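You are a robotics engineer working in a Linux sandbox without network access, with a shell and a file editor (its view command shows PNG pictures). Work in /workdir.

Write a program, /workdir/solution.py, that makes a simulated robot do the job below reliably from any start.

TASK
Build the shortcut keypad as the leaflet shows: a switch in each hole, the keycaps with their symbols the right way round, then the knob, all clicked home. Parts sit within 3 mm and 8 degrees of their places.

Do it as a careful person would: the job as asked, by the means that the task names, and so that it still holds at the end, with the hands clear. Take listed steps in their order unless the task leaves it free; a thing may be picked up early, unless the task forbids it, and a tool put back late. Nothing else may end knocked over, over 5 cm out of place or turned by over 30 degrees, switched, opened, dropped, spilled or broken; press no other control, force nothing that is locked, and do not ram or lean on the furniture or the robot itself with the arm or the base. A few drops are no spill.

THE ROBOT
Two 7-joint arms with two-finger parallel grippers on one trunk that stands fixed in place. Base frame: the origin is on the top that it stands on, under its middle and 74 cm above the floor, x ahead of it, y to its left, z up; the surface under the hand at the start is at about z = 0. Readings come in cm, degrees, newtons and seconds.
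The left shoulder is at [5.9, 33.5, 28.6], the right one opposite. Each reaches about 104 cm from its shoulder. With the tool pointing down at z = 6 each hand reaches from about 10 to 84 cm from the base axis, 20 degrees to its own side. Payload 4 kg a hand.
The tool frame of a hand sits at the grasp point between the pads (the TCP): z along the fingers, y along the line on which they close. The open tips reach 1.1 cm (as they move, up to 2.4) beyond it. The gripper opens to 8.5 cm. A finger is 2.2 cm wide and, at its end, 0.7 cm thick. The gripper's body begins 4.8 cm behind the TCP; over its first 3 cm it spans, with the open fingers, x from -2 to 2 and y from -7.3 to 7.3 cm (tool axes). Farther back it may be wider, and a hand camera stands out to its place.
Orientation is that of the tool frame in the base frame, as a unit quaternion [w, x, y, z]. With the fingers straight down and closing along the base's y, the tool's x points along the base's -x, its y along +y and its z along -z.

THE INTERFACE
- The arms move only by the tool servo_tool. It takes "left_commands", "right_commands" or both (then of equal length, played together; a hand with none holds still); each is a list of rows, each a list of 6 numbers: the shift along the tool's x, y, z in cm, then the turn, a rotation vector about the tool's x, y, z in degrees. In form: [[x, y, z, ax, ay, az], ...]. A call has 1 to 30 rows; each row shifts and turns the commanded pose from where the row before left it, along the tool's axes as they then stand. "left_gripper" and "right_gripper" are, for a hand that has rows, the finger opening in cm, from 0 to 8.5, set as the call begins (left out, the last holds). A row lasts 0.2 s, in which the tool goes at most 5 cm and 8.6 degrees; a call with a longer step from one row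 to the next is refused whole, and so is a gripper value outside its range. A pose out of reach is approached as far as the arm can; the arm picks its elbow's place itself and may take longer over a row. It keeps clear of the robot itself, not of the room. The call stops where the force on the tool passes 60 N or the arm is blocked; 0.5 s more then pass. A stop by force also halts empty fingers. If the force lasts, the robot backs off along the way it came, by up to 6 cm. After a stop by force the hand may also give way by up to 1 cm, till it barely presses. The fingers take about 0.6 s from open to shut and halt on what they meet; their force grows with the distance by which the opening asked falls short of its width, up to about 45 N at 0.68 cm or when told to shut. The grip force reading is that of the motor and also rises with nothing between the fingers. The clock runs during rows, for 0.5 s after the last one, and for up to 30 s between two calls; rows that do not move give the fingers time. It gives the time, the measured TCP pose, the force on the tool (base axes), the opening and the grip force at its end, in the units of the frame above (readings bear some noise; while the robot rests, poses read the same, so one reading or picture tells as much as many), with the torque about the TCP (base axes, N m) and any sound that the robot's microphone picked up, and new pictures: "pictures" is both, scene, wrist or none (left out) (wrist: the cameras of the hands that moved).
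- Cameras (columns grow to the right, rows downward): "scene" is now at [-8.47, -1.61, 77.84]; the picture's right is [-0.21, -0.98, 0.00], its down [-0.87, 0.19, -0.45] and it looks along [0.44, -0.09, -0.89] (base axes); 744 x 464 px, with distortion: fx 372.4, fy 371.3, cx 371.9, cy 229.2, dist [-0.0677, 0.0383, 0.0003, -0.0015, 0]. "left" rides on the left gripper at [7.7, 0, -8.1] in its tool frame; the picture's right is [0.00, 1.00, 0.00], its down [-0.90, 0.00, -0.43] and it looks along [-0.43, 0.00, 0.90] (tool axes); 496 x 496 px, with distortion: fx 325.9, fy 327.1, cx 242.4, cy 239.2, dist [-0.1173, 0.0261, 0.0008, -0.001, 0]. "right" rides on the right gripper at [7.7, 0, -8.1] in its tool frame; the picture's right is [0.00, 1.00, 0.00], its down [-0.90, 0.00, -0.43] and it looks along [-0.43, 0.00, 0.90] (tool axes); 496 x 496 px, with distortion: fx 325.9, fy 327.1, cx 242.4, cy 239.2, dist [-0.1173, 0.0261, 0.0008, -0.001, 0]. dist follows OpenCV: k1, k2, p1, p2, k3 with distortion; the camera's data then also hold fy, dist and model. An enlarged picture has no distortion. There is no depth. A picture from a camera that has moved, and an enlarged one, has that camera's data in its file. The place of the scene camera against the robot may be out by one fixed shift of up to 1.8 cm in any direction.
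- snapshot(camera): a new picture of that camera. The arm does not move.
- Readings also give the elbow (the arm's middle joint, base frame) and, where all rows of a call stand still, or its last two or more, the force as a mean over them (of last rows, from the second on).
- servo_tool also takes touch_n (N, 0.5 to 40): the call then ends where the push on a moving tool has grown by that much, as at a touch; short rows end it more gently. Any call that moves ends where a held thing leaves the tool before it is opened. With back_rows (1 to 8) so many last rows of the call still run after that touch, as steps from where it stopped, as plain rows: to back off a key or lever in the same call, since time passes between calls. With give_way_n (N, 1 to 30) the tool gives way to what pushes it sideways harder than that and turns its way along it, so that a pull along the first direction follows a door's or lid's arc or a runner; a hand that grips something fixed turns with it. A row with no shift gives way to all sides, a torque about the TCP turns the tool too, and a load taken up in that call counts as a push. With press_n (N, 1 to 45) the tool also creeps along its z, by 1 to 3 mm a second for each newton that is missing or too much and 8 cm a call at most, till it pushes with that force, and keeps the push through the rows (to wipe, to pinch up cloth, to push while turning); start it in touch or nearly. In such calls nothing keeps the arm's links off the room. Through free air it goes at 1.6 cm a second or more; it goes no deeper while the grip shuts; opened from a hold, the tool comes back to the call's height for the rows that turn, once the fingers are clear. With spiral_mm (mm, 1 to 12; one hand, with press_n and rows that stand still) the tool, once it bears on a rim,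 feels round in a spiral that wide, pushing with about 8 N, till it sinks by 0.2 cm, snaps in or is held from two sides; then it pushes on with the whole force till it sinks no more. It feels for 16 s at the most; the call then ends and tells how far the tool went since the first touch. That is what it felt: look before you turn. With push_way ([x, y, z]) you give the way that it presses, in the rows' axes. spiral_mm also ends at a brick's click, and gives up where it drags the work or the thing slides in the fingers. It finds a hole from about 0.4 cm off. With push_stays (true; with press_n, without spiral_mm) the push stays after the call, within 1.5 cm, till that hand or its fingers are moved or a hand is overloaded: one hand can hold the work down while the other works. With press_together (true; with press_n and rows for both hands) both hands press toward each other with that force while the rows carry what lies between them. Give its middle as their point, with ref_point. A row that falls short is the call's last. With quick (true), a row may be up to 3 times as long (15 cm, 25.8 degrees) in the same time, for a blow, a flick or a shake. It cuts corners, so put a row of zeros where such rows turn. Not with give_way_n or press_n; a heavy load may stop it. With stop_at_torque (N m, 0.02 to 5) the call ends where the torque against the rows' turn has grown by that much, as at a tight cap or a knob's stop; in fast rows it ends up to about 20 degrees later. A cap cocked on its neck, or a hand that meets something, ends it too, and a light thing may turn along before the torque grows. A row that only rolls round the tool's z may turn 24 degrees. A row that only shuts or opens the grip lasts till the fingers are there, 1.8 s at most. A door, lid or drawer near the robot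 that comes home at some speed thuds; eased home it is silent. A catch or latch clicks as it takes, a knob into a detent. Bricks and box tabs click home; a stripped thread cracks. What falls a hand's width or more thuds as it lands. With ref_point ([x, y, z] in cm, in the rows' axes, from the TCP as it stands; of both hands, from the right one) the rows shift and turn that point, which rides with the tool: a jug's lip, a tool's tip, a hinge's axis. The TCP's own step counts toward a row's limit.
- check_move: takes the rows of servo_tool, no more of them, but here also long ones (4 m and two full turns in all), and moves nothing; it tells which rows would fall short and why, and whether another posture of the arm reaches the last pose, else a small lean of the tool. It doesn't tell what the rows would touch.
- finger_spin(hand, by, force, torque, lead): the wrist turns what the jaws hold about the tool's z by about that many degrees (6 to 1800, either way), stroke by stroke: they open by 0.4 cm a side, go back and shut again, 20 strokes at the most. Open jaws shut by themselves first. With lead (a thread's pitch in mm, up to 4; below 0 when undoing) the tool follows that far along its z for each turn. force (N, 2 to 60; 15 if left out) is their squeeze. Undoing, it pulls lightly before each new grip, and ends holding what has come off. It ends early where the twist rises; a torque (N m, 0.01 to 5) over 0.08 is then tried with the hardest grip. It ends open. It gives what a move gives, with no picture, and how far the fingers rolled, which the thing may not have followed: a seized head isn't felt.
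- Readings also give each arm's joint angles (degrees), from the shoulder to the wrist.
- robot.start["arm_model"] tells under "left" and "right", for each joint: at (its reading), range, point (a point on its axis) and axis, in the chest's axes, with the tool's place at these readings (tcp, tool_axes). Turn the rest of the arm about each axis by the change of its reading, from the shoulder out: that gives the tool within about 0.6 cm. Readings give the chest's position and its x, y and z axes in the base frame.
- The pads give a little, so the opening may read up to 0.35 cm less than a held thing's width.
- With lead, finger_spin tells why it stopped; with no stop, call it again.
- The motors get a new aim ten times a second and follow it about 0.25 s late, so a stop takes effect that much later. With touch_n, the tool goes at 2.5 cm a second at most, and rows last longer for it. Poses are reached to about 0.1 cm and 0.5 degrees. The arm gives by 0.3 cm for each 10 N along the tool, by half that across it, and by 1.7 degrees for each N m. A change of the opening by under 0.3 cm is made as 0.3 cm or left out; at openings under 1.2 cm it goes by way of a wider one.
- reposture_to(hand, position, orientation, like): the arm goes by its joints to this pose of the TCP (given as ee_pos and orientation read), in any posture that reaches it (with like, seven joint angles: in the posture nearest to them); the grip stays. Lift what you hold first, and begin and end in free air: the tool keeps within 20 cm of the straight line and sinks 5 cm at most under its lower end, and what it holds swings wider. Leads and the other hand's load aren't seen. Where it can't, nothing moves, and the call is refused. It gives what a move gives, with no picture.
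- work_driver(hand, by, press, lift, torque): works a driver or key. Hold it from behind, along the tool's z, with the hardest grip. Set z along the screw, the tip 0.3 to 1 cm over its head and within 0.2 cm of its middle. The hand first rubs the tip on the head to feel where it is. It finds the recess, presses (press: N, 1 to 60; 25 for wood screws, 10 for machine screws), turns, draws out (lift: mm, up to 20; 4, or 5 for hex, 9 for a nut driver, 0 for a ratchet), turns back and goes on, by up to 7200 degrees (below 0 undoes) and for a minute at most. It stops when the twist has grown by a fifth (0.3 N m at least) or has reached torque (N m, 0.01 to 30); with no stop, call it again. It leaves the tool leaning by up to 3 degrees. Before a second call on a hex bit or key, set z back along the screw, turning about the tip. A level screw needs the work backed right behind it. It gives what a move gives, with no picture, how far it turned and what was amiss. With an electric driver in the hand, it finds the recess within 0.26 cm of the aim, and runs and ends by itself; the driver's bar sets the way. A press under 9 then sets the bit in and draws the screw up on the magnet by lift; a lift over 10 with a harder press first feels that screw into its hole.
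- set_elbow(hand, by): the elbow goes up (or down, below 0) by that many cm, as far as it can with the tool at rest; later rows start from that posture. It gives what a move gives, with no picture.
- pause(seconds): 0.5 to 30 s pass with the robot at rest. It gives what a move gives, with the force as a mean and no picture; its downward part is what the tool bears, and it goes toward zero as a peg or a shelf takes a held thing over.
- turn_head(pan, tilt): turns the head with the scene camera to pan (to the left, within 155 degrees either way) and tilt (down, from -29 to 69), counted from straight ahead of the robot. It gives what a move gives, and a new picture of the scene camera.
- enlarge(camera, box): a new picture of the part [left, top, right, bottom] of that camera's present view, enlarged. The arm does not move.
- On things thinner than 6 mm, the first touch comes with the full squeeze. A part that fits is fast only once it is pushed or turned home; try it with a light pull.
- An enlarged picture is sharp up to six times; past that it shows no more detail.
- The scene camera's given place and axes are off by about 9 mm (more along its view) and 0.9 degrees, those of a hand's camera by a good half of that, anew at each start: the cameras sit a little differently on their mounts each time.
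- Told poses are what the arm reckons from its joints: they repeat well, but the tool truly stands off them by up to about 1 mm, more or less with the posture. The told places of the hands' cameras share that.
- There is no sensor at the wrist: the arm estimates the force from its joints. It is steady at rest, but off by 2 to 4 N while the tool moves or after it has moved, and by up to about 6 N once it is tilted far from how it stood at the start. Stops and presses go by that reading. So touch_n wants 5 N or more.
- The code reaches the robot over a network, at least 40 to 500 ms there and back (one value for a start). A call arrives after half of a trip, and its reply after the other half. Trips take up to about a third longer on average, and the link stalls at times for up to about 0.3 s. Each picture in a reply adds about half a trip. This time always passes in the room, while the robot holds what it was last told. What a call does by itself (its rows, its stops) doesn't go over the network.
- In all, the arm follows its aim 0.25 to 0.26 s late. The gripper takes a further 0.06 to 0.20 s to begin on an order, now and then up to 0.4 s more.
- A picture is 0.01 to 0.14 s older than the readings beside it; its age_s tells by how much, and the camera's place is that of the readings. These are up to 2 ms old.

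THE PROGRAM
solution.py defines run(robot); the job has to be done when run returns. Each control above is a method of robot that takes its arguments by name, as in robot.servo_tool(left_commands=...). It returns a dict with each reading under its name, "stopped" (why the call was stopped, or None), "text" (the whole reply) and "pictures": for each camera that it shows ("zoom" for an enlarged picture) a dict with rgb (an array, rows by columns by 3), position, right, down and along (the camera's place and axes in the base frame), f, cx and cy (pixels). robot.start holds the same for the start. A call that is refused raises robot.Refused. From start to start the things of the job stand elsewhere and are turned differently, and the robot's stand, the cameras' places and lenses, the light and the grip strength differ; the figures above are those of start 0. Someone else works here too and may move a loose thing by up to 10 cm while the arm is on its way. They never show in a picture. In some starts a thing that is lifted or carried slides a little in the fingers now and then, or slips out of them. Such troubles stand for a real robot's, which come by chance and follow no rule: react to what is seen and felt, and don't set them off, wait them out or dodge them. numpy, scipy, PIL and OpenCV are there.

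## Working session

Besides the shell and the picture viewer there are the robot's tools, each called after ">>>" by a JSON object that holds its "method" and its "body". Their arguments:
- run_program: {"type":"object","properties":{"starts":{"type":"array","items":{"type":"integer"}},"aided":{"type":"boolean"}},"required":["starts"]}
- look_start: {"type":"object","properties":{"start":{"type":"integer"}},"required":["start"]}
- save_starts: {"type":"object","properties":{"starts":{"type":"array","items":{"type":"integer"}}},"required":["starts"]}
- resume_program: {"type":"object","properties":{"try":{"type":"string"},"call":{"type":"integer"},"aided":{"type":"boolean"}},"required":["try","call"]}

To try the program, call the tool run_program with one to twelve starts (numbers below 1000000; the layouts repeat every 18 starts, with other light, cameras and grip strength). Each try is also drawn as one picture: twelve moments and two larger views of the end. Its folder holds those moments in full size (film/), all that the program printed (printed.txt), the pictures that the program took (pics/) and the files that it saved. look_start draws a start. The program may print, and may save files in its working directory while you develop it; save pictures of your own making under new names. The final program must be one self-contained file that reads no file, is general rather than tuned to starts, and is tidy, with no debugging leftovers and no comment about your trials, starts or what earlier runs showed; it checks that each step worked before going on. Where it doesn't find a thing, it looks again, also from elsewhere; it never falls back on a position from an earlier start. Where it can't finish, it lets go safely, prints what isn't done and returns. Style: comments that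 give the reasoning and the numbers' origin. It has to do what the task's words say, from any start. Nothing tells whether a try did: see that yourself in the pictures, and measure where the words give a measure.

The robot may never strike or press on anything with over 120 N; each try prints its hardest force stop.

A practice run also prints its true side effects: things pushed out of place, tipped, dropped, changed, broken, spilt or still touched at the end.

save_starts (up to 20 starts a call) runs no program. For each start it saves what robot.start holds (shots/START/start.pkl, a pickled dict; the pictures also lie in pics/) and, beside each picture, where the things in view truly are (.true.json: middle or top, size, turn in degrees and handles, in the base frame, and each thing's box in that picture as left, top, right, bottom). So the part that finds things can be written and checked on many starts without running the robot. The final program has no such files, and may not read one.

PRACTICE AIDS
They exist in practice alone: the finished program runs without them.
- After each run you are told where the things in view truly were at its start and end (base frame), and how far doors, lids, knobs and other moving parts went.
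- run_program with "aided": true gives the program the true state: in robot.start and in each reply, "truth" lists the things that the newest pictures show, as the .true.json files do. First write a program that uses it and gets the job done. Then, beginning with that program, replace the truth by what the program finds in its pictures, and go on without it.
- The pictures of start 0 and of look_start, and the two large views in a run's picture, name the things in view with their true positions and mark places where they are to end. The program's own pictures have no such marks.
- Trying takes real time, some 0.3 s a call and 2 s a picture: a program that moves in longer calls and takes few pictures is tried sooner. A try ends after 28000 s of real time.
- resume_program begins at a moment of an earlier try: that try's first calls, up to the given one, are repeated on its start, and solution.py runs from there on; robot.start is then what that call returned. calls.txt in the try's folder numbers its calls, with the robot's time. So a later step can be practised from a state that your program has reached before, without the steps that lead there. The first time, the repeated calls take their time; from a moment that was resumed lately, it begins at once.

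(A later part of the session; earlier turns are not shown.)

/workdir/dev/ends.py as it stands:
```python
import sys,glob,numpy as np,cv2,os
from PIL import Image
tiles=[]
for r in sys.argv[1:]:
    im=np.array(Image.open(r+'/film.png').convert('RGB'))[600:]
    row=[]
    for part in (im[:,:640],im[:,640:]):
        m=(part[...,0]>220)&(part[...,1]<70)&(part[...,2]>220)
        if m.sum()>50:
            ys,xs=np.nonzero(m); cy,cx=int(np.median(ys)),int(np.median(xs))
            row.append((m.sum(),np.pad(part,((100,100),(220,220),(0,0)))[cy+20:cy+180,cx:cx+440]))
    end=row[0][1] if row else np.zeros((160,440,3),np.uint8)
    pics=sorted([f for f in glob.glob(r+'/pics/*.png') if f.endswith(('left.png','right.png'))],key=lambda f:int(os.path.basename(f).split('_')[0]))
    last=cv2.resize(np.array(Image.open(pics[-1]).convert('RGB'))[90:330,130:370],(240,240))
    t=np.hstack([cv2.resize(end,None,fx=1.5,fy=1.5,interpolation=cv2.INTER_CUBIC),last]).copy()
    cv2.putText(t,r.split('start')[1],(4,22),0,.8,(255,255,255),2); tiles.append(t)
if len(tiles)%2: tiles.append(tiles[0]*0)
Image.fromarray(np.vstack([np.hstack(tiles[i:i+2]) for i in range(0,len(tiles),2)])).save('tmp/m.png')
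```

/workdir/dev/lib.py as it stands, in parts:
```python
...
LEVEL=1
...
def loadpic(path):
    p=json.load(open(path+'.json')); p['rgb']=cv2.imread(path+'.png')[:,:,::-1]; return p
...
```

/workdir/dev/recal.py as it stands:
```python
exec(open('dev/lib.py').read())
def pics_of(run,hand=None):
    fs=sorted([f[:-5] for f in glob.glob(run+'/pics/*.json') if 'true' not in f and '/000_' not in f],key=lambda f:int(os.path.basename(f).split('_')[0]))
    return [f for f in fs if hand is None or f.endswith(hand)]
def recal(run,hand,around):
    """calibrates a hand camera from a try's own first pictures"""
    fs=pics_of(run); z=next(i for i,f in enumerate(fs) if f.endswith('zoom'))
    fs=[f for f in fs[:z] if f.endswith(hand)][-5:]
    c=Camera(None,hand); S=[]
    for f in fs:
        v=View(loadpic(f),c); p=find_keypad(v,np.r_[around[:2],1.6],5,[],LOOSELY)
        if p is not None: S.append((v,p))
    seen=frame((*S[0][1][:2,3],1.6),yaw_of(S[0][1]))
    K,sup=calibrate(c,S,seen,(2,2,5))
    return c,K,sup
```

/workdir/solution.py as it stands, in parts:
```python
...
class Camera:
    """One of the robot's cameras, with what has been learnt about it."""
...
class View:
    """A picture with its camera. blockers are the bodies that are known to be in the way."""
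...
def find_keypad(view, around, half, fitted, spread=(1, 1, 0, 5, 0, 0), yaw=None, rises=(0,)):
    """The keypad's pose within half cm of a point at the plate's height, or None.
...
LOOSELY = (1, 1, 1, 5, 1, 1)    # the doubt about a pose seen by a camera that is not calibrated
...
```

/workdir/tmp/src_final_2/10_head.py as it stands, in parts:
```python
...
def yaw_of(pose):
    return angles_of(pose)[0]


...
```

View /workdir/tmp/m.png

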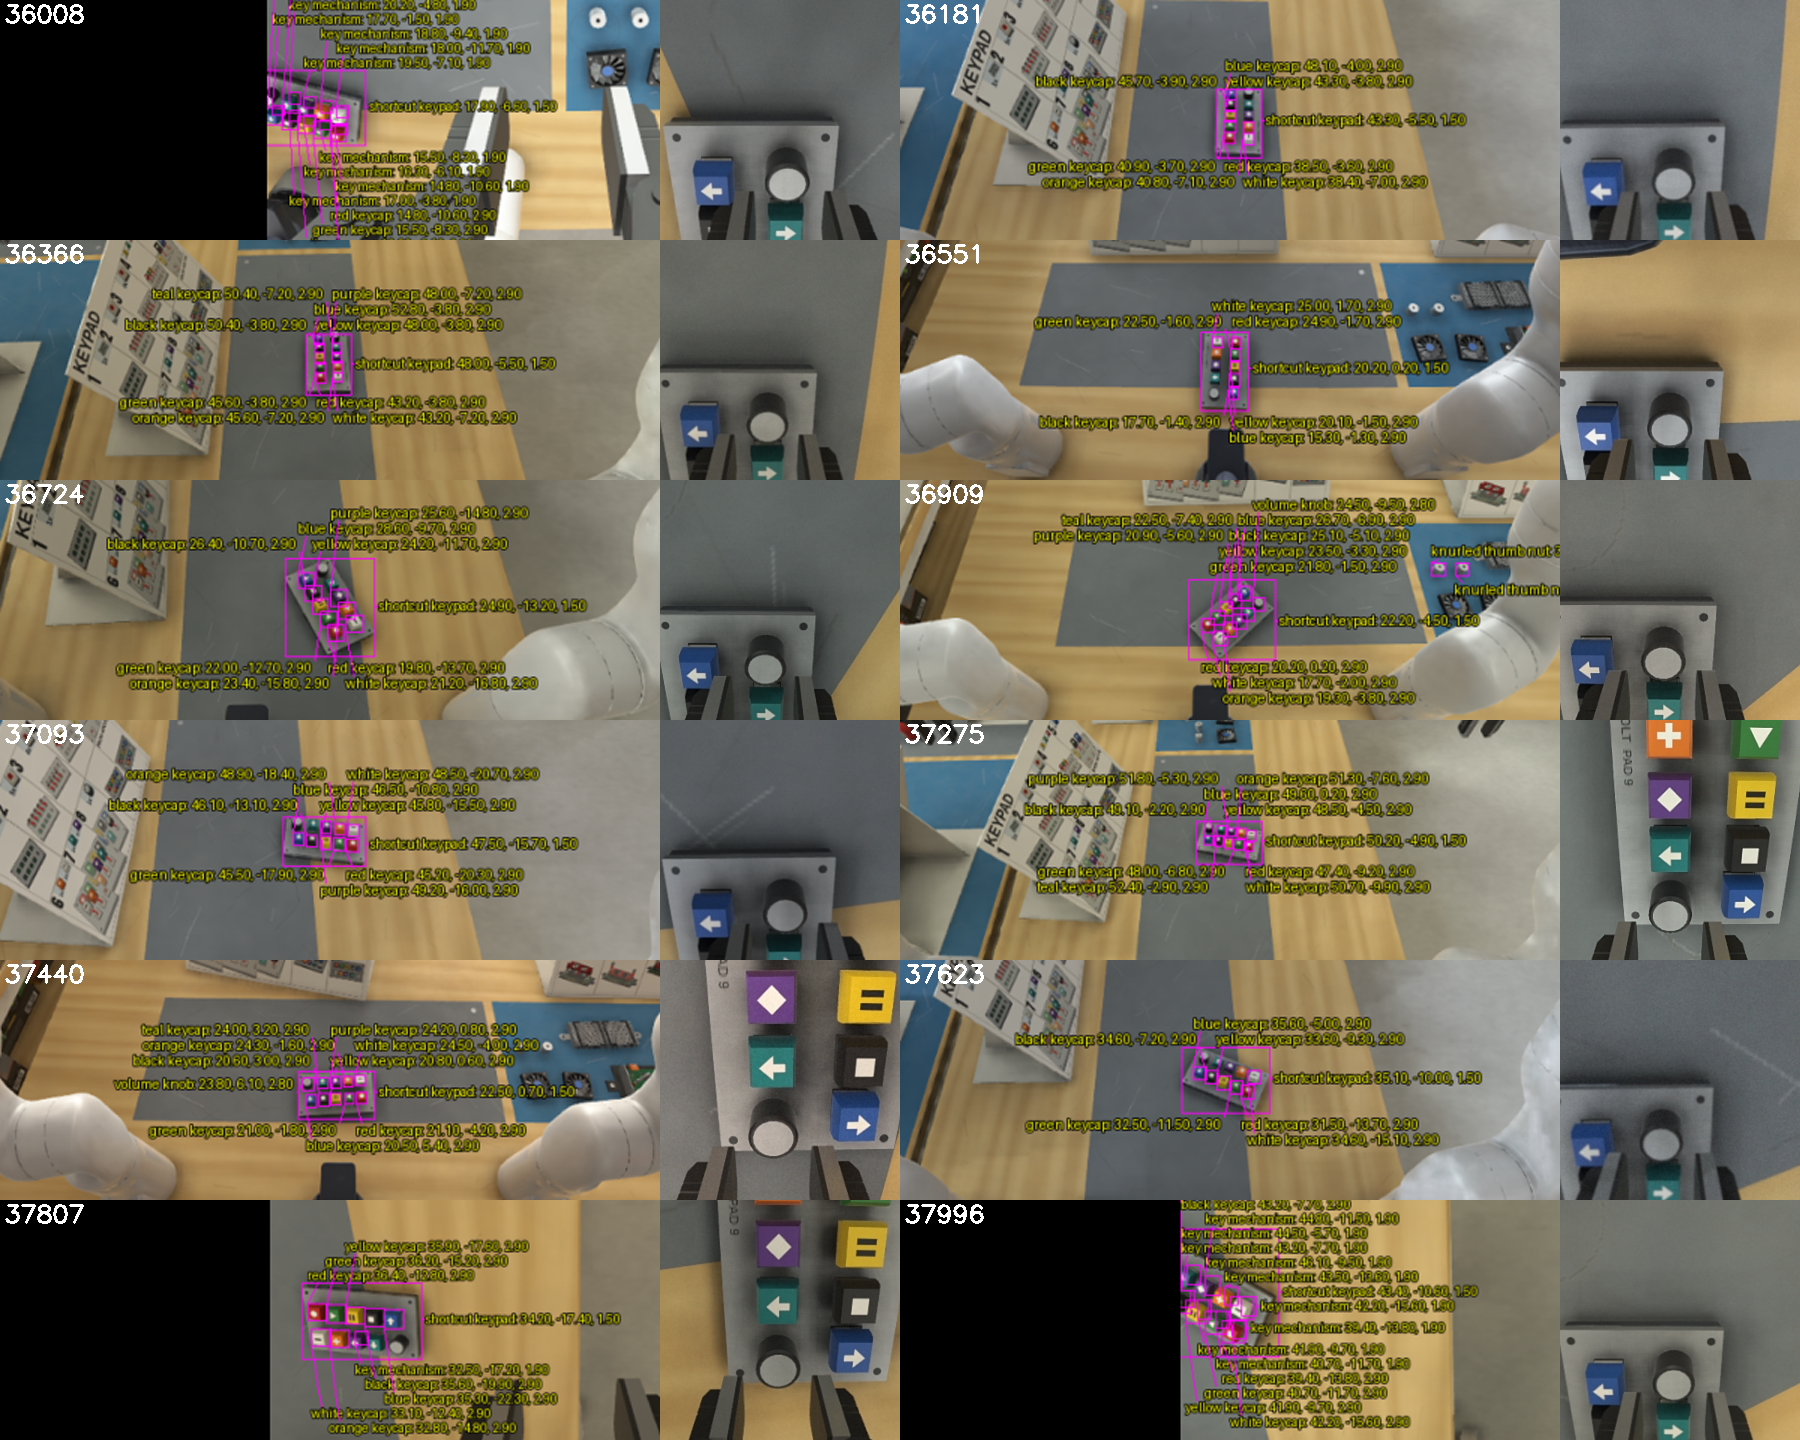

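View /workdir/tmp/m1.png

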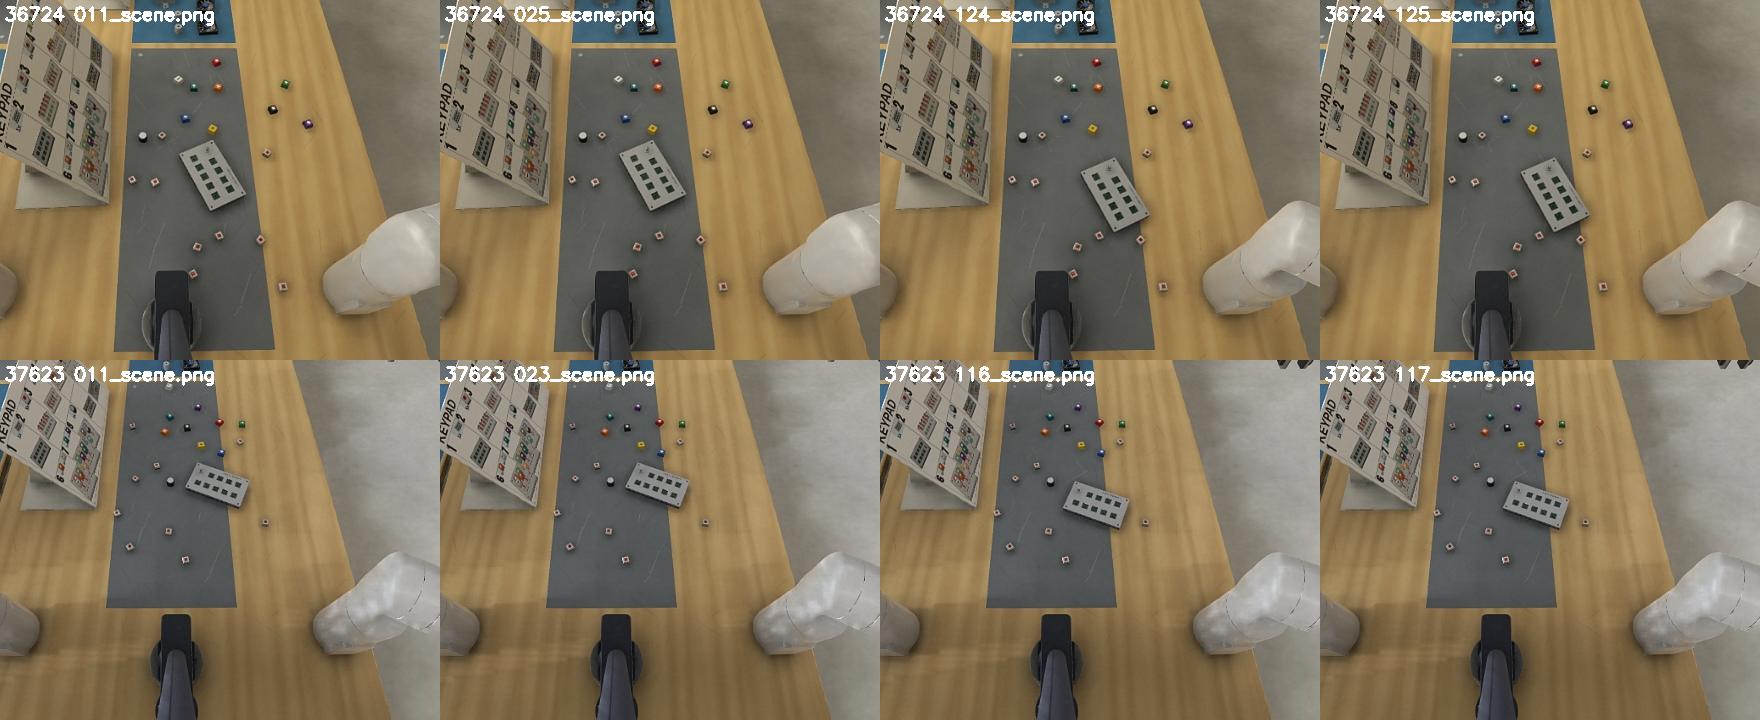

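```bash
cd /workdir && cat > tmp/mv.py <<'EOF'
exec(open('dev/recal.py').read()); LEVEL=0
for run,K,last in (('runs/035_start36724',(27,-11),124),('runs/035_start37623',(38,-10.5),116)):
    for f in pics_of(run):
        n=int(os.path.basename(f).split('_')[0])
        if n>last or not f.endswith(('left','right')): continue
        v=View(loadpic(f),Camera(None,'x')); p=find_keypad(v,np.r_[K,1.6],8,[],LOOSELY)
        print(f[5:],'camera z',round(v.eye[2],1),None if p is None else p[:2,3].round(1))
EOF
python tmp/mv.py; cmp solution.py tmp/final_2.py && echo final
```

```text
035_start36724/pics/019_left camera z 26.8 [29.8 -9.4]
035_start36724/pics/030_left camera z 26.5 [29.8 -9.4]
035_start36724/pics/039_left camera z 15.8 [29.3 -9.2]
035_start36724/pics/045_left camera z 15.7 [30.  -8.5]
035_start36724/pics/050_left camera z 24.8 [30. -9.]
035_start36724/pics/056_left camera z 24.8 [29.2 -9.6]
035_start36724/pics/061_left camera z 15.7 None
035_start36724/pics/073_right camera z 26.8 [28.8 -9.1]
035_start36724/pics/083_right camera z 15.8 [28.7 -9.1]
035_start36724/pics/089_right camera z 15.9 [29.4 -9.6]
035_start36724/pics/094_right camera z 24.8 [29.  -9.4]
035_start36724/pics/100_right camera z 24.8 [28.8 -8.6]
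035_start36724/pics/104_right camera z 15.9 [ 24.6 -12.7]
035_start36724/pics/109_right camera z 18.9 [ 25.2 -12.7]
035_start36724/pics/118_right camera z 18.9 [ 25.5 -13.7]
035_start37623/pics/016_left camera z 26.9 [ 41.9 -11.9]
035_start37623/pics/028_left camera z 26.9 [ 42.  -11.9]
035_start37623/pics/037_left camera z 15.7 None
035_start37623/pics/043_left camera z 15.7 None
035_start37623/pics/048_left camera z 24.6 [ 42.4 -11.2]
035_start37623/pics/054_left camera z 24.7 [42.1 -9.7]
035_start37623/pics/058_left camera z 15.7 None
035_start37623/pics/065_left camera z 18.7 None
035_start37623/pics/074_left camera z 18.8 None
035_start37623/pics/082_right camera z 26.8 [35.1 -9.7]
035_start37623/pics/092_right camera z 15.8 [35.3 -9.8]
035_start37623/pics/098_right camera z 15.8 [ 35.3 -10.4]
035_start37623/pics/102_right camera z 24.8 [ 35.1 -10.2]
035_start37623/pics/108_right camera z 24.9 [35.4 -9.5]
035_start37623/pics/113_right camera z 15.9 [35.9 -9.6]
final
```

>>> {"method": "run_program", "body": {"starts": [54002,54185,54370,54552,54734,54917,55088,55260,55441,55631,55806,55984]}}

```text
start 54002: the program ran to its end; ended at 1154 s after 858 calls; force stops 0; side effects: none; picture: runs/036_start54002/film.png
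truly, at the start (base frame, cm): shortcut keypad middle [50.1, -8.1, 1.5], turned 6.0 degrees; key mechanism middle [32.8, -7.4, 0.8], turned 4.0 degrees; key mechanism middle [39.1, -13.8, 0.8], turned 157.0 degrees; key mechanism middle [20.8, -16.3, 0.8], turned -81.0 degrees; key mechanism middle [47.4, 3.9, 0.8], turned 176.0 degrees; key mechanism middle [42.9, 7.3, 0.8], turned -92.0 degrees; key mechanism middle [28.3, -10.8, 0.8], turned -165.0 degrees; key mechanism middle [54.7, 0.8, 0.8], turned -40.0 degrees; key mechanism middle [29.5, -0.7, 0.8], turned -142.0 degrees; key mechanism middle [27.9, -5.3, 0.8], turned 87.0 degrees; red keycap middle [63.3, 3.0, 0.6], turned -59.0 degrees; green keycap middle [76.6, -16.3, 0.6], turned 167.0 degrees; yellow keycap middle [68.5, -0.8, 0.6], turned -17.0 degrees; black keycap middle [50.3, -29.0, 0.6], turned 151.0 degrees; blue keycap middle [61.6, -18.5, 0.6], turned -51.0 degrees; white keycap middle [75.3, -9.1, 0.6], turned -63.0 degrees
truly, at the end (base frame, cm): shortcut keypad middle [50.2, -8.0, 1.5], turned 6.0 degrees; key mechanism middle [45.2, -6.8, 1.9], turned 6.0 degrees; key mechanism middle [54.8, -5.9, 1.9], turned -174.0 degrees; key mechanism middle [52.7, -9.5, 1.9], turned -85.0 degrees; key mechanism middle [47.6, -6.6, 1.9], turned -174.0 degrees; key mechanism middle [50.3, -9.7, 1.9], turned -84.0 degrees; key mechanism middle [52.4, -6.1, 1.9], turned -174.0 degrees; key mechanism middle [45.6, -10.2, 1.9], turned -84.0 degrees; key mechanism middle [47.9, -9.9, 1.9], turned -174.0 degrees; key mechanism middle [50.0, -6.3, 1.9], turned 96.0 degrees; red keycap middle [45.2, -6.8, 2.9], turned -84.0 degrees; green keycap middle [47.6, -6.6, 2.9], turned 6.0 degrees; yellow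 keycap middle [50.0, -6.3, 2.9], turned 6.0 degrees; black keycap middle [52.4, -6.1, 2.9], turned -175.0 degrees; blue keycap middle [54.8, -5.9, 2.9], turned 6.0 degrees; white keycap middle [45.6, -10.2, 2.9], turned 6.0 degrees
The switch needs another go: the part has slipped out of the right hand.
The switch needs another go: the part has slipped out of the right hand.

start 54185: the program ran to its end; ended at 1036 s after 785 calls; force stops 0; side effects: none; picture: runs/036_start54185/film.png
truly, at the start (base frame, cm): shortcut keypad middle [41.5, -1.3, 1.5], turned 15.0 degrees; key mechanism middle [27.5, -16.3, 0.8], turned -114.0 degrees; key mechanism middle [21.1, -1.7, 0.8], turned 11.0 degrees; key mechanism middle [39.3, 15.3, 0.8], turned -151.0 degrees; key mechanism middle [26.6, -1.3, 0.8], turned 130.0 degrees; key mechanism middle [43.0, -11.4, 0.8], turned 39.0 degrees; key mechanism middle [23.5, 9.5, 0.8], turned -100.0 degrees; key mechanism middle [39.6, 10.0, 0.8], turned -5.0 degrees; key mechanism middle [24.0, -12.0, 0.8], turned -24.0 degrees; key mechanism middle [48.4, -15.0, 0.8], turned 69.0 degrees; red keycap middle [68.1, -7.6, 0.6], turned -77.0 degrees; green keycap middle [72.3, -3.1, 0.6], turned 30.0 degrees; yellow keycap middle [62.2, 5.4, 0.6], turned 179.0 degrees; black keycap middle [44.5, -18.0, 0.6], turned 111.0 degrees; blue keycap middle [56.7, -13.5, 0.6], turned 18.0 degrees; white keycap middle [78.2, -5.8, 0.6], turned 76.0 degrees
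truly, at the end (base frame, cm): shortcut keypad middle [41.6, -1.1, 1.5], turned 16.0 degrees; key mechanism middle [39.7, -3.4, 1.9], turned -74.0 degrees; key mechanism middle [44.4, -2.1, 1.9], turned -74.0 degrees; key mechanism middle [38.8, -0.1, 1.9], turned 106.0 degrees; key mechanism middle [41.1, 0.5, 1.9], turned 16.0 degrees; key mechanism middle [43.4, 1.2, 1.9], turned -74.0 degrees; key mechanism middle [42.0, -2.7, 1.9], turned 16.0 degrees; key mechanism middle [37.4, -4.0, 1.9], turned 16.0 degrees; key mechanism middle [45.8, 1.8, 1.9], turned 105.0 degrees; red keycap middle [36.5, -0.8, 2.9], turned -75.0 degrees; green keycap middle [38.8, -0.1, 2.9], turned 16.0 degrees; yellow keycap middle [41.1, 0.5, 2.9], turned -165.0 degrees; black keycap middle [43.4, 1.2, 2.9], turned 105.0 degrees; blue keycap middle [45.8, 1.8, 2.9], turned 15.0 degrees; white keycap middle [37.4, -4.0, 2.9], turned 15.0 degrees; orange keycap middle [39.7, -3.4, 2.9], turned -164.0 degrees
The switch needs another go: the fingers did not get the switch.

start 54370: the program ran to its end; ended at 1055 s after 801 calls; force stops 0; side effects: none; picture: runs/036_start54370/film.png
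truly, at the start (base frame, cm): shortcut keypad middle [47.5, -12.5, 1.5], turned 75.0 degrees; key mechanism middle [56.5, -17.2, 0.8], turned -67.0 degrees; key mechanism middle [56.3, -2.3, 0.8], turned 38.0 degrees; key mechanism middle [26.4, -6.2, 0.8], turned -122.0 degrees; key mechanism middle [42.2, 1.2, 0.8], turned 2.0 degrees; key mechanism middle [37.3, -19.5, 0.8], turned 42.0 degrees; key mechanism middle [44.2, 9.8, 0.8], turned 87.0 degrees; key mechanism middle [34.9, 1.8, 0.8], turned 72.0 degrees; key mechanism middle [23.8, -18.2, 0.8], turned -148.0 degrees; key mechanism middle [31.0, 5.3, 0.8], turned -65.0 degrees; red keycap middle [65.0, -11.3, 0.6], turned 31.0 degrees; green keycap middle [65.1, -15.4, 0.6], turned -135.0 degrees; yellow keycap middle [64.1, 8.8, 0.6], turned -81.0 degrees; black keycap middle [61.1, 4.6, 0.6], turned 142.0 degrees; blue keycap middle [61.7, -6.9, 0.6], turned -3.0 degrees; white keycap middle [71.8, 1.8, 0.6], turned -85.0 degrees
truly, at the end (base frame, cm): shortcut keypad middle [47.6, -12.5, 1.5], turned 75.0 degrees; key mechanism middle [45.9, -12.0, 1.9], turned -15.0 degrees; key mechanism middle [44.7, -16.7, 1.9], turned 75.0 degrees; key mechanism middle [49.2, -12.9, 1.9], turned 75.0 degrees; key mechanism middle [45.3, -14.4, 1.9], turned 75.0 degrees; key mechanism middle [49.8, -10.6, 1.9], turned -105.0 degrees; key mechanism middle [48.6, -15.2, 1.9], turned -15.0 degrees; red keycap middle [44.7, -16.7, 2.9], turned -15.0 degrees; green keycap middle [45.3, -14.4, 2.9], turned 75.0 degrees; yellow keycap middle [45.9, -12.0, 2.9], turned -105.0 degrees; black keycap middle [46.5, -9.7, 2.9], turned 165.0 degrees; blue keycap middle [47.2, -7.4, 2.9], turned 76.0 degrees; white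 keycap middle [48.0, -17.5, 2.9], turned -105.0 degrees; orange keycap middle [48.6, -15.2, 2.9], turned 75.0 degrees; purple keycap middle [49.2, -12.9, 2.9], turned -15.0 degrees; teal keycap middle [49.8, -10.6, 2.9], turned 75.0 degrees

start 54552: the program ran to its end; ended at 1336 s after 830 calls; force stops 0; side effects: none; picture: runs/036_start54552/film.png
truly, at the start (base frame, cm): shortcut keypad middle [44.1, -6.8, 1.5], turned -87.0 degrees; key mechanism middle [25.6, -15.2, 0.8], turned 150.0 degrees; key mechanism middle [29.4, 1.8, 0.8], turned 46.0 degrees; key mechanism middle [36.1, -25.8, 0.8], turned 5.0 degrees; key mechanism middle [34.3, -8.0, 0.8], turned -154.0 degrees; key mechanism middle [40.7, 11.8, 0.8], turned -34.0 degrees; key mechanism middle [39.0, 7.1, 0.8], turned 168.0 degrees; key mechanism middle [55.8, -12.7, 0.8], turned -61.0 degrees; key mechanism middle [22.7, -9.5, 0.8], turned 84.0 degrees; key mechanism middle [19.3, 9.6, 0.8], turned -153.0 degrees; red keycap middle [66.9, 8.2, 0.6], turned -107.0 degrees; green keycap middle [72.5, -16.4, 0.6], turned -83.0 degrees; yellow keycap middle [52.4, 3.0, 0.6], turned -110.0 degrees; black keycap middle [55.3, -0.9, 0.6], turned 93.0 degrees; blue keycap middle [61.2, -3.0, 0.6], turned 31.0 degrees; white keycap middle [68.9, -9.2, 0.6], turned -82.0 degrees
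truly, at the end (base frame, cm): shortcut keypad middle [44.2, -6.7, 1.5], turned -88.0 degrees; key mechanism middle [46.1, -11.5, 1.9], turned 2.0 degrees; key mechanism middle [45.7, -1.9, 1.9], turned 2.0 degrees; key mechanism middle [45.8, -4.3, 1.9], turned -178.0 degrees; key mechanism middle [42.3, -2.0, 1.9], turned -178.0 degrees; key mechanism middle [45.9, -6.7, 1.9], turned -87.0 degrees; key mechanism middle [42.4, -4.4, 1.9], turned 92.0 degrees; key mechanism middle [46.0, -9.1, 1.9], turned -178.0 degrees; red keycap middle [45.7, -1.9, 2.9], turned -88.0 degrees; green keycap middle [45.8, -4.3, 2.9], turned -88.0 degrees; yellow keycap middle [45.9, -6.7, 2.9], turned -87.0 degrees; black keycap middle [46.0, -9.1, 2.9], turned 92.0 degrees; blue keycap middle [46.1, -11.5, 2.9], turned -87.0 degrees; white keycap middle [42.3, -2.0, 2.9], turned -88.0 degrees; orange keycap middle [42.4, -4.4, 2.9], turned 93.0 degrees; purple keycap middle [42.5, -6.8, 2.9], turned 2.0 degrees
The switch needs another go: the part has slipped out of the right hand.

start 54734: the program ran to its end; ended at 1065 s after 780 calls; force stops 0; side effects: none; picture: runs/036_start54734/film.png
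truly, at the start (base frame, cm): shortcut keypad middle [45.2, -5.6, 1.5], turned 92.0 degrees; key mechanism middle [36.0, -9.8, 0.8], turned -67.0 degrees; key mechanism middle [15.9, 2.5, 0.8], turned -91.0 degrees; key mechanism middle [13.6, -12.5, 0.8], turned 99.0 degrees; key mechanism middle [38.7, 10.4, 0.8], turned -73.0 degrees; key mechanism middle [37.1, -20.1, 0.8], turned -173.0 degrees; key mechanism middle [25.1, 8.2, 0.8], turned -28.0 degrees; key mechanism middle [55.8, 7.1, 0.8], turned 153.0 degrees; key mechanism middle [29.6, -4.9, 0.8], turned -167.0 degrees; key mechanism middle [39.3, 4.6, 0.8], turned 153.0 degrees; red keycap middle [75.4, 4.3, 0.6], turned 13.0 degrees; green keycap middle [67.6, -14.0, 0.6], turned -120.0 degrees; yellow keycap middle [69.9, -4.9, 0.6], turned 17.0 degrees; black keycap middle [54.8, -3.7, 0.6], turned 127.0 degrees; blue keycap middle [58.9, 0.6, 0.6], turned 13.0 degrees; white keycap middle [66.5, 4.1, 0.6], turned -172.0 degrees
truly, at the end (base frame, cm): shortcut keypad middle [45.2, -5.7, 1.5], turned 92.0 degrees; key mechanism middle [46.8, -3.2, 1.9], turned 92.0 degrees; key mechanism middle [43.4, -3.3, 1.9], turned -88.0 degrees; key mechanism middle [43.6, -10.5, 1.9], turned -178.0 degrees; key mechanism middle [47.0, -10.4, 1.9], turned 92.0 degrees; key mechanism middle [43.3, -0.9, 1.9], turned 92.0 degrees; red keycap middle [43.6, -10.5, 2.9], turned 2.0 degrees; green keycap middle [43.5, -8.1, 2.9], turned 92.0 degrees; yellow keycap middle [43.5, -5.7, 2.9], turned 92.0 degrees; black keycap middle [43.4, -3.3, 2.9], turned 92.0 degrees; blue keycap middle [43.3, -0.9, 2.9], turned 92.0 degrees; white keycap middle [47.0, -10.4, 2.9], turned -88.0 degrees; orange keycap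 middle [46.9, -8.0, 2.9], turned 92.0 degrees; purple keycap middle [46.9, -5.6, 2.9], turned 1.0 degrees; teal keycap middle [46.8, -3.2, 2.9], turned 92.0 degrees; volume knob middle [46.7, -0.3, 2.8], turned 12.0 degrees

start 54917: the program ran to its end; ended at 1205 s after 817 calls; force stops 0; side effects: none; picture: runs/036_start54917/film.png
truly, at the start (base frame, cm): shortcut keypad middle [46.0, -4.6, 1.5], turned -6.0 degrees; key mechanism middle [23.2, -9.8, 0.8], turned 105.0 degrees; key mechanism middle [57.9, 2.2, 0.8], turned 26.0 degrees; key mechanism middle [26.1, -5.5, 0.8], turned 79.0 degrees; key mechanism middle [31.7, 11.8, 0.8], turned 78.0 degrees; key mechanism middle [44.7, 9.6, 0.8], turned -175.0 degrees; key mechanism middle [15.2, 12.7, 0.8], turned 103.0 degrees; key mechanism middle [31.2, -3.1, 0.8], turned -159.0 degrees; key mechanism middle [46.8, -15.8, 0.8], turned 152.0 degrees; key mechanism middle [14.2, -2.5, 0.8], turned -170.0 degrees; red keycap middle [72.3, 3.4, 0.6], turned 106.0 degrees; green keycap middle [73.4, -14.3, 0.6], turned 146.0 degrees; yellow keycap middle [73.7, -4.5, 0.6], turned -78.0 degrees; black keycap middle [51.0, 6.6, 0.6], turned -141.0 degrees; blue keycap middle [58.4, -3.1, 0.6], turned 148.0 degrees; white keycap middle [77.7, -3.9, 0.6], turned 0.0 degrees
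truly, at the end (base frame, cm): shortcut keypad middle [47.2, -2.6, 1.5], turned -5.0 degrees; key mechanism middle [42.3, -3.9, 1.9], turned 85.0 degrees; key mechanism middle [52.1, -1.3, 1.9], turned -5.0 degrees; key mechanism middle [45.0, -0.7, 1.9], turned 85.0 degrees; key mechanism middle [44.7, -4.1, 1.9], turned 85.0 degrees; key mechanism middle [49.8, -1.1, 1.9], turned 175.0 degrees; key mechanism middle [47.4, -0.9, 1.9], turned 175.0 degrees; key mechanism middle [47.1, -4.3, 1.9], turned 175.0 degrees; red keycap middle [42.6, -0.5, 2.9], turned 85.0 degrees; green keycap middle [45.0, -0.7, 2.9], turned -5.0 degrees; yellow keycap middle [47.4, -0.9, 2.9], turned -5.0 degrees; black keycap middle [49.8, -1.1, 2.9], turned 175.0 degrees; blue keycap middle [52.1, -1.3, 2.9], turned -5.0 degrees; white keycap middle [42.3, -3.9, 2.9], turned -4.0 degrees; orange keycap middle [44.7, -4.1, 2.9], turned 85.0 degrees; purple keycap middle [47.1, -4.3, 2.9], turned -5.0 degrees

start 55088: the program ran to its end; ended at 1150 s after 1572 calls; force stops 0; side effects: none; picture: runs/036_start55088/film.png
truly, at the start (base frame, cm): shortcut keypad middle [18.4, -5.8, 1.5], turned 73.0 degrees; key mechanism middle [13.9, 13.1, 0.8], turned 97.0 degrees; key mechanism middle [32.1, 7.1, 0.8], turned -85.0 degrees; key mechanism middle [23.5, 10.2, 0.8], turned -80.0 degrees; key mechanism middle [36.8, 21.5, 0.8], turned 104.0 degrees; key mechanism middle [21.9, 18.3, 0.8], turned 52.0 degrees; key mechanism middle [22.3, 23.0, 0.8], turned 108.0 degrees; key mechanism middle [40.7, 4.9, 0.8], turned 84.0 degrees; key mechanism middle [9.4, 6.6, 0.8], turned -95.0 degrees; key mechanism middle [32.6, 12.0, 0.8], turned -151.0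 degrees; red keycap middle [28.3, -36.4, 0.6], turned -169.0 degrees; green keycap middle [11.9, -28.7, 0.6], turned -82.0 degrees; yellow keycap middle [37.0, -25.1, 0.6], turned -156.0 degrees; black keycap middle [31.4, -10.1, 0.6], turned -102.0 degrees; blue keycap middle [21.4, -22.4, 0.6], turned -133.0 degrees; white keycap middle [28.6, -42.3, 0.6], turned -73.0 degrees
truly, at the end (base frame, cm): shortcut keypad middle [18.9, -5.5, 1.5], turned 73.0 degrees; key mechanism middle [20.6, -6.0, 1.9], turned 73.0 degrees; key mechanism middle [16.6, -7.3, 1.9], turned -107.0 degrees; key mechanism middle [17.3, -5.0, 1.9], turned -107.0 degrees; key mechanism middle [15.9, -9.5, 1.9], turned 73.0 degrees; key mechanism middle [19.1, -10.6, 1.9], turned 73.0 degrees; key mechanism middle [19.8, -8.3, 1.9], turned 73.0 degrees; key mechanism middle [18.8, -0.4, 1.9], turned 73.0 degrees; key mechanism middle [21.3, -3.7, 1.9], turned -107.0 degrees; key mechanism middle [18.0, -2.7, 1.9], turned -107.0 degrees; red keycap middle [15.9, -9.5, 2.9], turned 163.0 degrees; green keycap middle [16.6, -7.3, 2.9], turned 73.0 degrees; yellow keycap middle [17.3, -5.0, 2.9], turned -107.0 degrees; black keycap middle [18.0, -2.7, 2.9], turned -107.0 degrees; blue keycap middle [18.8, -0.4, 2.9], turned 73.0 degrees; white keycap middle [19.1, -10.6, 2.9], turned -107.0 degrees

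start 55260: the program ran to its end; ended at 990 s after 752 calls; force stops 0; side effects: none; picture: runs/036_start55260/film.png
truly, at the start (base frame, cm): shortcut keypad middle [23.8, 0.8, 1.5], turned 93.0 degrees; key mechanism middle [24.6, 13.2, 0.8], turned -131.0 degrees; key mechanism middle [41.3, 22.2, 0.8], turned -110.0 degrees; key mechanism middle [36.6, 8.7, 0.8], turned -99.0 degrees; key mechanism middle [30.4, 18.4, 0.8], turned 95.0 degrees; key mechanism middle [7.3, 14.6, 0.8], turned 55.0 degrees; key mechanism middle [24.6, 22.3, 0.8], turned 50.0 degrees; key mechanism middle [11.2, 15.0, 0.8], turned -124.0 degrees; key mechanism middle [39.6, 14.4, 0.8], turned -4.0 degrees; key mechanism middle [27.9, 35.8, 0.8], turned -140.0 degrees; red keycap middle [36.6, -21.2, 0.6], turned -140.0 degrees; green keycap middle [23.4, -24.2, 0.6], turned 91.0 degrees; yellow keycap middle [33.1, -10.2, 0.6], turned 1.0 degrees; black keycap middle [32.5, -0.5, 0.6], turned -78.0 degrees; blue keycap middle [37.0, 0.6, 0.6], turned -71.0 degrees; white keycap middle [48.2, -19.1, 0.6], turned 148.0 degrees
truly, at the end (base frame, cm): shortcut keypad middle [23.8, 0.9, 1.5], turned 94.0 degrees; key mechanism middle [21.8, 5.6, 1.9], turned -86.0 degrees; key mechanism middle [22.0, 3.2, 1.9], turned -86.0 degrees; key mechanism middle [25.4, 3.4, 1.9], turned 94.0 degrees; key mechanism middle [25.8, -3.8, 1.9], turned 94.0 degrees; key mechanism middle [22.4, -4.0, 1.9], turned 4.0 degrees; red keycap middle [22.4, -4.0, 2.9], turned -176.0 degrees; green keycap middle [22.3, -1.6, 2.9], turned 94.0 degrees; yellow keycap middle [22.1, 0.8, 2.9], turned -86.0 degrees; black keycap middle [22.0, 3.2, 2.9], turned -86.0 degrees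; blue keycap middle [21.8, 5.6, 2.9], turned 94.0 degrees; white keycap middle [25.8, -3.8, 2.9], turned 94.0 degrees; orange keycap middle [25.7, -1.4, 2.9], turned 4.0 degrees; purple keycap middle [25.5, 1.0, 2.9], turned -176.0 degrees; teal keycap middle [25.4, 3.4, 2.9], turned 94.0 degrees; volume knob middle [25.2, 6.3, 2.8], turned -112.0 degrees

start 55441: the program ran to its end; ended at 1054 s after 789 calls; force stops 0; side effects: none; picture: runs/036_start55441/film.png
truly, at the start (base frame, cm): shortcut keypad middle [43.5, -5.2, 1.5], turned -3.0 degrees; key mechanism middle [43.6, 5.7, 0.8], turned 117.0 degrees; key mechanism middle [44.2, -23.0, 0.8], turned -117.0 degrees; key mechanism middle [38.3, -12.7, 0.8], turned -179.0 degrees; key mechanism middle [53.3, -12.6, 0.8], turned -47.0 degrees; key mechanism middle [17.1, -10.0, 0.8], turned 138.0 degrees; key mechanism middle [26.7, 0.4, 0.8], turned 43.0 degrees; key mechanism middle [15.5, 9.8, 0.8], turned -69.0 degrees; key mechanism middle [14.4, -15.2, 0.8], turned 44.0 degrees; key mechanism middle [38.3, 4.7, 0.8], turned 43.0 degrees; red keycap middle [67.0, -15.2, 0.6], turned -22.0 degrees; green keycap middle [76.7, -6.7, 0.6], turned 82.0 degrees; yellow keycap middle [67.7, 1.9, 0.6], turned -67.0 degrees; black keycap middle [53.8, -7.8, 0.6], turned 65.0 degrees; blue keycap middle [54.6, -2.9, 0.6], turned 77.0 degrees; white keycap middle [72.9, 12.8, 0.6], turned -94.0 degrees
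truly, at the end (base frame, cm): shortcut keypad middle [43.5, -5.2, 1.5], turned -3.0 degrees; key mechanism middle [41.2, -3.4, 1.9], turned 87.0 degrees; key mechanism middle [38.8, -3.3, 1.9], turned 177.0 degrees; key mechanism middle [48.4, -3.7, 1.9], turned -3.0 degrees; key mechanism middle [43.4, -6.9, 1.9], turned 177.0 degrees; key mechanism middle [38.6, -6.6, 1.9], turned 87.0 degrees; key mechanism middle [41.0, -6.8, 1.9], turned -93.0 degrees; key mechanism middle [45.8, -7.0, 1.9], turned 87.0 degrees; red keycap middle [38.8, -3.3, 2.9], turned -3.0 degrees; green keycap middle [41.2, -3.4, 2.9], turned -3.0 degrees; yellow keycap middle [43.6, -3.5, 2.9], turned -3.0 degrees; black keycap middle [46.0, -3.6, 2.9], turned 87.0 degrees; blue keycap middle [48.4, -3.7, 2.9], turned -3.0 degrees; white keycap middle [38.6, -6.6, 2.9], turned 177.0 degrees; orange keycap middle [41.0, -6.8, 2.9], turned -3.0 degrees; purple keycap middle [43.4, -6.9, 2.9], turned 177.0 degrees
The blue keycap needs another go: the fingers did not get the blue keycap.

start 55631: the program ran to its end; ended at 1179 s after 1118 calls; force stops 0; side effects: none; picture: runs/036_start55631/film.png
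truly, at the start (base frame, cm): shortcut keypad middle [20.1, 0.2, 1.5], turned 178.0 degrees; key mechanism middle [15.2, -18.5, 0.8], turned -106.0 degrees; key mechanism middle [3.6, 25.4, 0.8], turned -87.0 degrees; key mechanism middle [29.0, 8.2, 0.8], turned -104.0 degrees; key mechanism middle [26.7, 18.5, 0.8], turned -6.0 degrees; key mechanism middle [21.9, 18.0, 0.8], turned -42.0 degrees; key mechanism middle [14.8, 24.1, 0.8], turned -24.0 degrees; key mechanism middle [42.1, 23.1, 0.8], turned -102.0 degrees; key mechanism middle [38.2, 16.5, 0.8], turned 175.0 degrees; key mechanism middle [28.3, 13.8, 0.8], turned 77.0 degrees; red keycap middle [15.6, -27.5, 0.6], turned -89.0 degrees; green keycap middle [21.9, -23.7, 0.6], turned -7.0 degrees; yellow keycap middle [42.5, -17.7, 0.6], turned -49.0 degrees; black keycap middle [23.9, -9.6, 0.6], turned -82.0 degrees; blue keycap middle [32.2, -11.9, 0.6], turned 15.0 degrees; white keycap middle [45.1, -23.8, 0.6], turned 120.0 degrees
truly, at the end (base frame, cm): shortcut keypad middle [14.2, -0.3, 1.5], turned -177.0 degrees; key mechanism middle [9.5, -2.3, 1.9], turned -87.0 degrees; key mechanism middle [11.7, 1.3, 1.9], turned -87.0 degrees; key mechanism middle [16.7, -1.8, 1.9], turned -87.0 degrees; key mechanism middle [11.9, -2.1, 1.9], turned 3.0 degrees; key mechanism middle [16.5, 1.6, 1.9], turned 3.0 degrees; key mechanism middle [14.1, 1.4, 1.9], turned 3.0 degrees; key mechanism middle [18.9, 1.7, 1.9], turned -177.0 degrees; key mechanism middle [19.1, -1.7, 1.9], turned -177.0 degrees; key mechanism middle [14.3, -2.0, 1.9], turned 93.0 degrees; red keycap middle [19.1, -1.7, 2.9], turned -86.0 degrees; green keycap middle [16.7, -1.8, 2.9], turned -177.0 degrees; yellow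 keycap middle [14.3, -2.0, 2.9], turned 3.0 degrees; black keycap middle [11.9, -2.1, 2.9], turned -87.0 degrees; blue keycap middle [9.5, -2.3, 2.9], turned -177.0 degrees; white keycap middle [18.9, 1.7, 2.9], turned -177.0 degrees

start 55806: the program ran to its end; ended at 1261 s after 950 calls; force stops 0; side effects: none; picture: runs/036_start55806/film.png
truly, at the start (base frame, cm): shortcut keypad middle [48.0, -5.5, 1.5], turned 0.0 degrees; key mechanism middle [27.2, -3.8, 0.8], turned 139.0 degrees; key mechanism middle [35.3, -10.6, 0.8], turned 94.0 degrees; key mechanism middle [32.8, -23.5, 0.8], turned 177.0 degrees; key mechanism middle [37.7, 6.1, 0.8], turned -53.0 degrees; key mechanism middle [37.0, -7.4, 0.8], turned -89.0 degrees; key mechanism middle [32.1, -6.7, 0.8], turned -36.0 degrees; key mechanism middle [41.6, 2.3, 0.8], turned 81.0 degrees; key mechanism middle [29.6, -17.6, 0.8], turned -126.0 degrees; key mechanism middle [18.1, 1.6, 0.8], turned -20.0 degrees; red keycap middle [75.0, -6.0, 0.6], turned 58.0 degrees; green keycap middle [79.8, -4.4, 0.6], turned -101.0 degrees; yellow keycap middle [74.4, -0.2, 0.6], turned -122.0 degrees; black keycap middle [60.4, -16.0, 0.6], turned 147.0 degrees; blue keycap middle [51.1, 12.4, 0.6], turned -50.0 degrees; white keycap middle [65.5, 7.4, 0.6], turned 170.0 degrees
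truly, at the end (base frame, cm): shortcut keypad middle [47.2, -4.9, 1.5], turned -1.0 degrees; key mechanism middle [42.3, -6.5, 1.9], turned 179.0 degrees; key mechanism middle [47.1, -6.6, 1.9], turned 89.0 degrees; key mechanism middle [49.6, -3.2, 1.9], turned -91.0 degrees; key mechanism middle [44.7, -6.5, 1.9], turned -91.0 degrees; key mechanism middle [47.2, -3.2, 1.9], turned -1.0 degrees; key mechanism middle [49.5, -6.6, 1.9], turned -91.0 degrees; key mechanism middle [52.0, -3.3, 1.9], turned -1.0 degrees; red keycap middle [42.4, -3.1, 2.9], turned 88.0 degrees; green keycap middle [44.8, -3.1, 2.9], turned -1.0 degrees; yellow keycap middle [47.2, -3.2, 2.9], turned 179.0 degrees; black keycap middle [49.6, -3.2, 2.9], turned 178.0 degrees; blue keycap middle [52.0, -3.3, 2.9], turned -1.0 degrees; white keycap middle [42.3, -6.5, 2.9], turned 179.0 degrees; orange keycap middle [44.7, -6.5, 2.9], turned 179.0 degrees; purple keycap middle [47.1, -6.6, 2.9], turned 179.0 degrees
The switch needs another go: the part has slipped out of the right hand.
The black keycap needs another go: the fingers did not get the black keycap.
The teal keycap needs another go: the part has slipped out of the right hand.

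start 55984: the program ran to its end; ended at 918 s after 735 calls; force stops 0; side effects: none; picture: runs/036_start55984/film.png
truly, at the start (base frame, cm): shortcut keypad middle [29.3, -8.8, 1.5], turned 25.0 degrees; key mechanism middle [13.9, -5.2, 0.8], turned 157.0 degrees; key mechanism middle [16.1, -9.5, 0.8], turned -69.0 degrees; key mechanism middle [39.2, 1.8, 0.8], turned -44.0 degrees; key mechanism middle [27.7, 3.2, 0.8], turned -152.0 degrees; key mechanism middle [15.1, -17.5, 0.8], turned 38.0 degrees; key mechanism middle [8.9, -4.1, 0.8], turned 117.0 degrees; key mechanism middle [6.3, -20.7, 0.8], turned 93.0 degrees; key mechanism middle [28.3, 8.1, 0.8], turned 33.0 degrees; key mechanism middle [34.6, -21.5, 0.8], turned -129.0 degrees; red keycap middle [61.5, -12.1, 0.6], turned 27.0 degrees; green keycap middle [54.3, -28.9, 0.6], turned 153.0 degrees; yellow keycap middle [40.9, -9.8, 0.6], turned 145.0 degrees; black keycap middle [46.5, -24.5, 0.6], turned -73.0 degrees; blue keycap middle [44.1, -3.6, 0.6], turned 13.0 degrees; white keycap middle [55.5, -2.2, 0.6], turned 134.0 degrees
truly, at the end (base frame, cm): shortcut keypad middle [29.4, -8.1, 1.5], turned 23.0 degrees; key mechanism middle [27.9, -10.6, 1.9], turned -157.0 degrees; key mechanism middle [31.0, -5.6, 1.9], turned -67.0 degrees; key mechanism middle [26.6, -7.4, 1.9], turned -67.0 degrees; key mechanism middle [24.4, -8.4, 1.9], turned -157.0 degrees; key mechanism middle [25.7, -11.5, 1.9], turned 23.0 degrees; key mechanism middle [30.1, -9.7, 1.9], turned 113.0 degrees; key mechanism middle [32.3, -8.7, 1.9], turned 113.0 degrees; key mechanism middle [33.2, -4.7, 1.9], turned 23.0 degrees; key mechanism middle [28.8, -6.5, 1.9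], turned -157.0 degrees; red keycap middle [24.4, -8.4, 2.9], turned 23.0 degrees; green keycap middle [26.6, -7.4, 2.9], turned 22.0 degrees; yellow keycap middle [28.8, -6.5, 2.9], turned -158.0 degrees; black keycap middle [31.0, -5.6, 2.9], turned -67.0 degrees; blue keycap middle [33.2, -4.7, 2.9], turned 22.0 degrees; white keycap middle [25.7, -11.5, 2.9], turned -157.0 degrees
```

```bash
cd /workdir; python dev/ends.py runs/036_start*; cat > tmp/mv.py <<'EOF'
exec(open('dev/recal.py').read()); LEVEL=0
for run,K in (('runs/036_start55631',(17,0)),('runs/036_start54917',(46.5,-3.5))):
    fs=pics_of(run); z=next(i for i,f in enumerate(fs) if f.endswith('zoom'))
    print([os.path.basename(f) for f in fs if f.endswith('scene')])
    for f in fs[:z]:
        if not f.endswith(('left','right')): continue
        v=View(loadpic(f),Camera(None,'x')); p=find_keypad(v,np.r_[K,1.6],8,[],LOOSELY)
        print(f[5:],'camera z',round(v.eye[2],1),None if p is None else (p[:2,3].round(1),round(yaw_of(p))))
EOF
python tmp/mv.py
```

```text
['011_scene', '020_scene', '119_scene', '120_scene', '131_scene', '206_scene', '208_scene', '990_scene']
036_start55631/pics/016_left camera z 26.7 (array([20.6, -0.1]), 177)
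036_start55631/pics/025_left camera z 26.7 (array([20.6, -0.1]), 177)
036_start55631/pics/034_left camera z 15.8 (array([20.5, -0.2]), 177)
036_start55631/pics/040_left camera z 15.8 (array([20.4,  0.5]), 177)
036_start55631/pics/045_left camera z 24.7 (array([20.6,  0.2]), 177)
036_start55631/pics/051_left camera z 24.8 (array([20.3, -0.4]), 177)
036_start55631/pics/057_left camera z 15.7 (array([19.9, -0.4]), 177)
036_start55631/pics/067_right camera z 26.8 (array([19.9,  0.3]), 178)
036_start55631/pics/076_right camera z 15.8 (array([20. ,  0.3]), 178)
036_start55631/pics/083_right camera z 15.8 (array([20. ,  0.1]), 178)
036_start55631/pics/088_right camera z 24.9 (array([19.9,  0.1]), 178)
036_start55631/pics/094_right camera z 24.8 (array([20. ,  0.4]), 178)
036_start55631/pics/099_right camera z 15.8 (array([13.9, -0.5]), -177)
036_start55631/pics/103_right camera z 18.8 (array([14. , -0.6]), -178)
036_start55631/pics/113_right camera z 18.8 (array([13.9, -0.9]), -178)
036_start55631/pics/126_left camera z 26.9 (array([14.2, -1.1]), -178)
036_start55631/pics/136_left camera z 26.8 (array([14.2, -1.1]), -178)
036_start55631/pics/145_left camera z 15.8 (array([14.4, -1.3]), -178)
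036_start55631/pics/150_left camera z 15.8 (array([14.1, -0.5]), -178)
036_start55631/pics/155_left camera z 24.8 (array([14.3, -0.7]), -178)
036_start55631/pics/160_left camera z 24.8 (array([13.9, -1.3]), -178)
036_start55631/pics/165_left camera z 15.8 (array([13.5, -1.2]), -178)
036_start55631/pics/175_right camera z 26.8 (array([13.6, -0.6]), -178)
036_start55631/pics/184_right camera z 15.9 (array([13.6, -0.6]), -178)
036_start55631/pics/189_right camera z 15.8 (array([13.7, -0.8]), -178)
036_start55631/pics/193_right camera z 24.8 (array([13.9, -0.7]), -177)
036_start55631/pics/199_right camera z 24.8 (array([13.7, -0.5]), -178)
036_start55631/pics/203_right camera z 15.8 (array([13.8, -0.5]), -178)
['012_scene', '026_scene', '109_scene', '111_scene']
036_start54917/pics/020_left camera z 26.7 (array([46.8, -4.6]), -6)
036_start54917/pics/031_left camera z 26.5 (array([46.8, -4.6]), -6)
036_start54917/pics/040_left camera z 15.8 (array([46.8, -4.5]), -6)
036_start54917/pics/047_left camera z 15.8 (array([46.2, -4. ]), -6)
036_start54917/pics/051_left camera z 24.7 (array([46.6, -4.2]), -6)
036_start54917/pics/058_left camera z 24.8 (array([46.7, -5. ]), -6)
036_start54917/pics/062_left camera z 15.8 (array([46.4, -5.3]), -6)
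036_start54917/pics/074_right camera z 26.7 (array([45.9, -4.2]), -6)
036_start54917/pics/083_right camera z 15.8 None
036_start54917/pics/090_right camera z 16.0 (array([46. , -4.5]), -5)
036_start54917/pics/095_right camera z 24.9 (array([45.8, -4.4]), -6)
036_start54917/pics/101_right camera z 24.9 (array([46.1, -4.2]), -6)
036_start54917/pics/106_right camera z 15.9 (array([45.6, -4.1]), -8)
```

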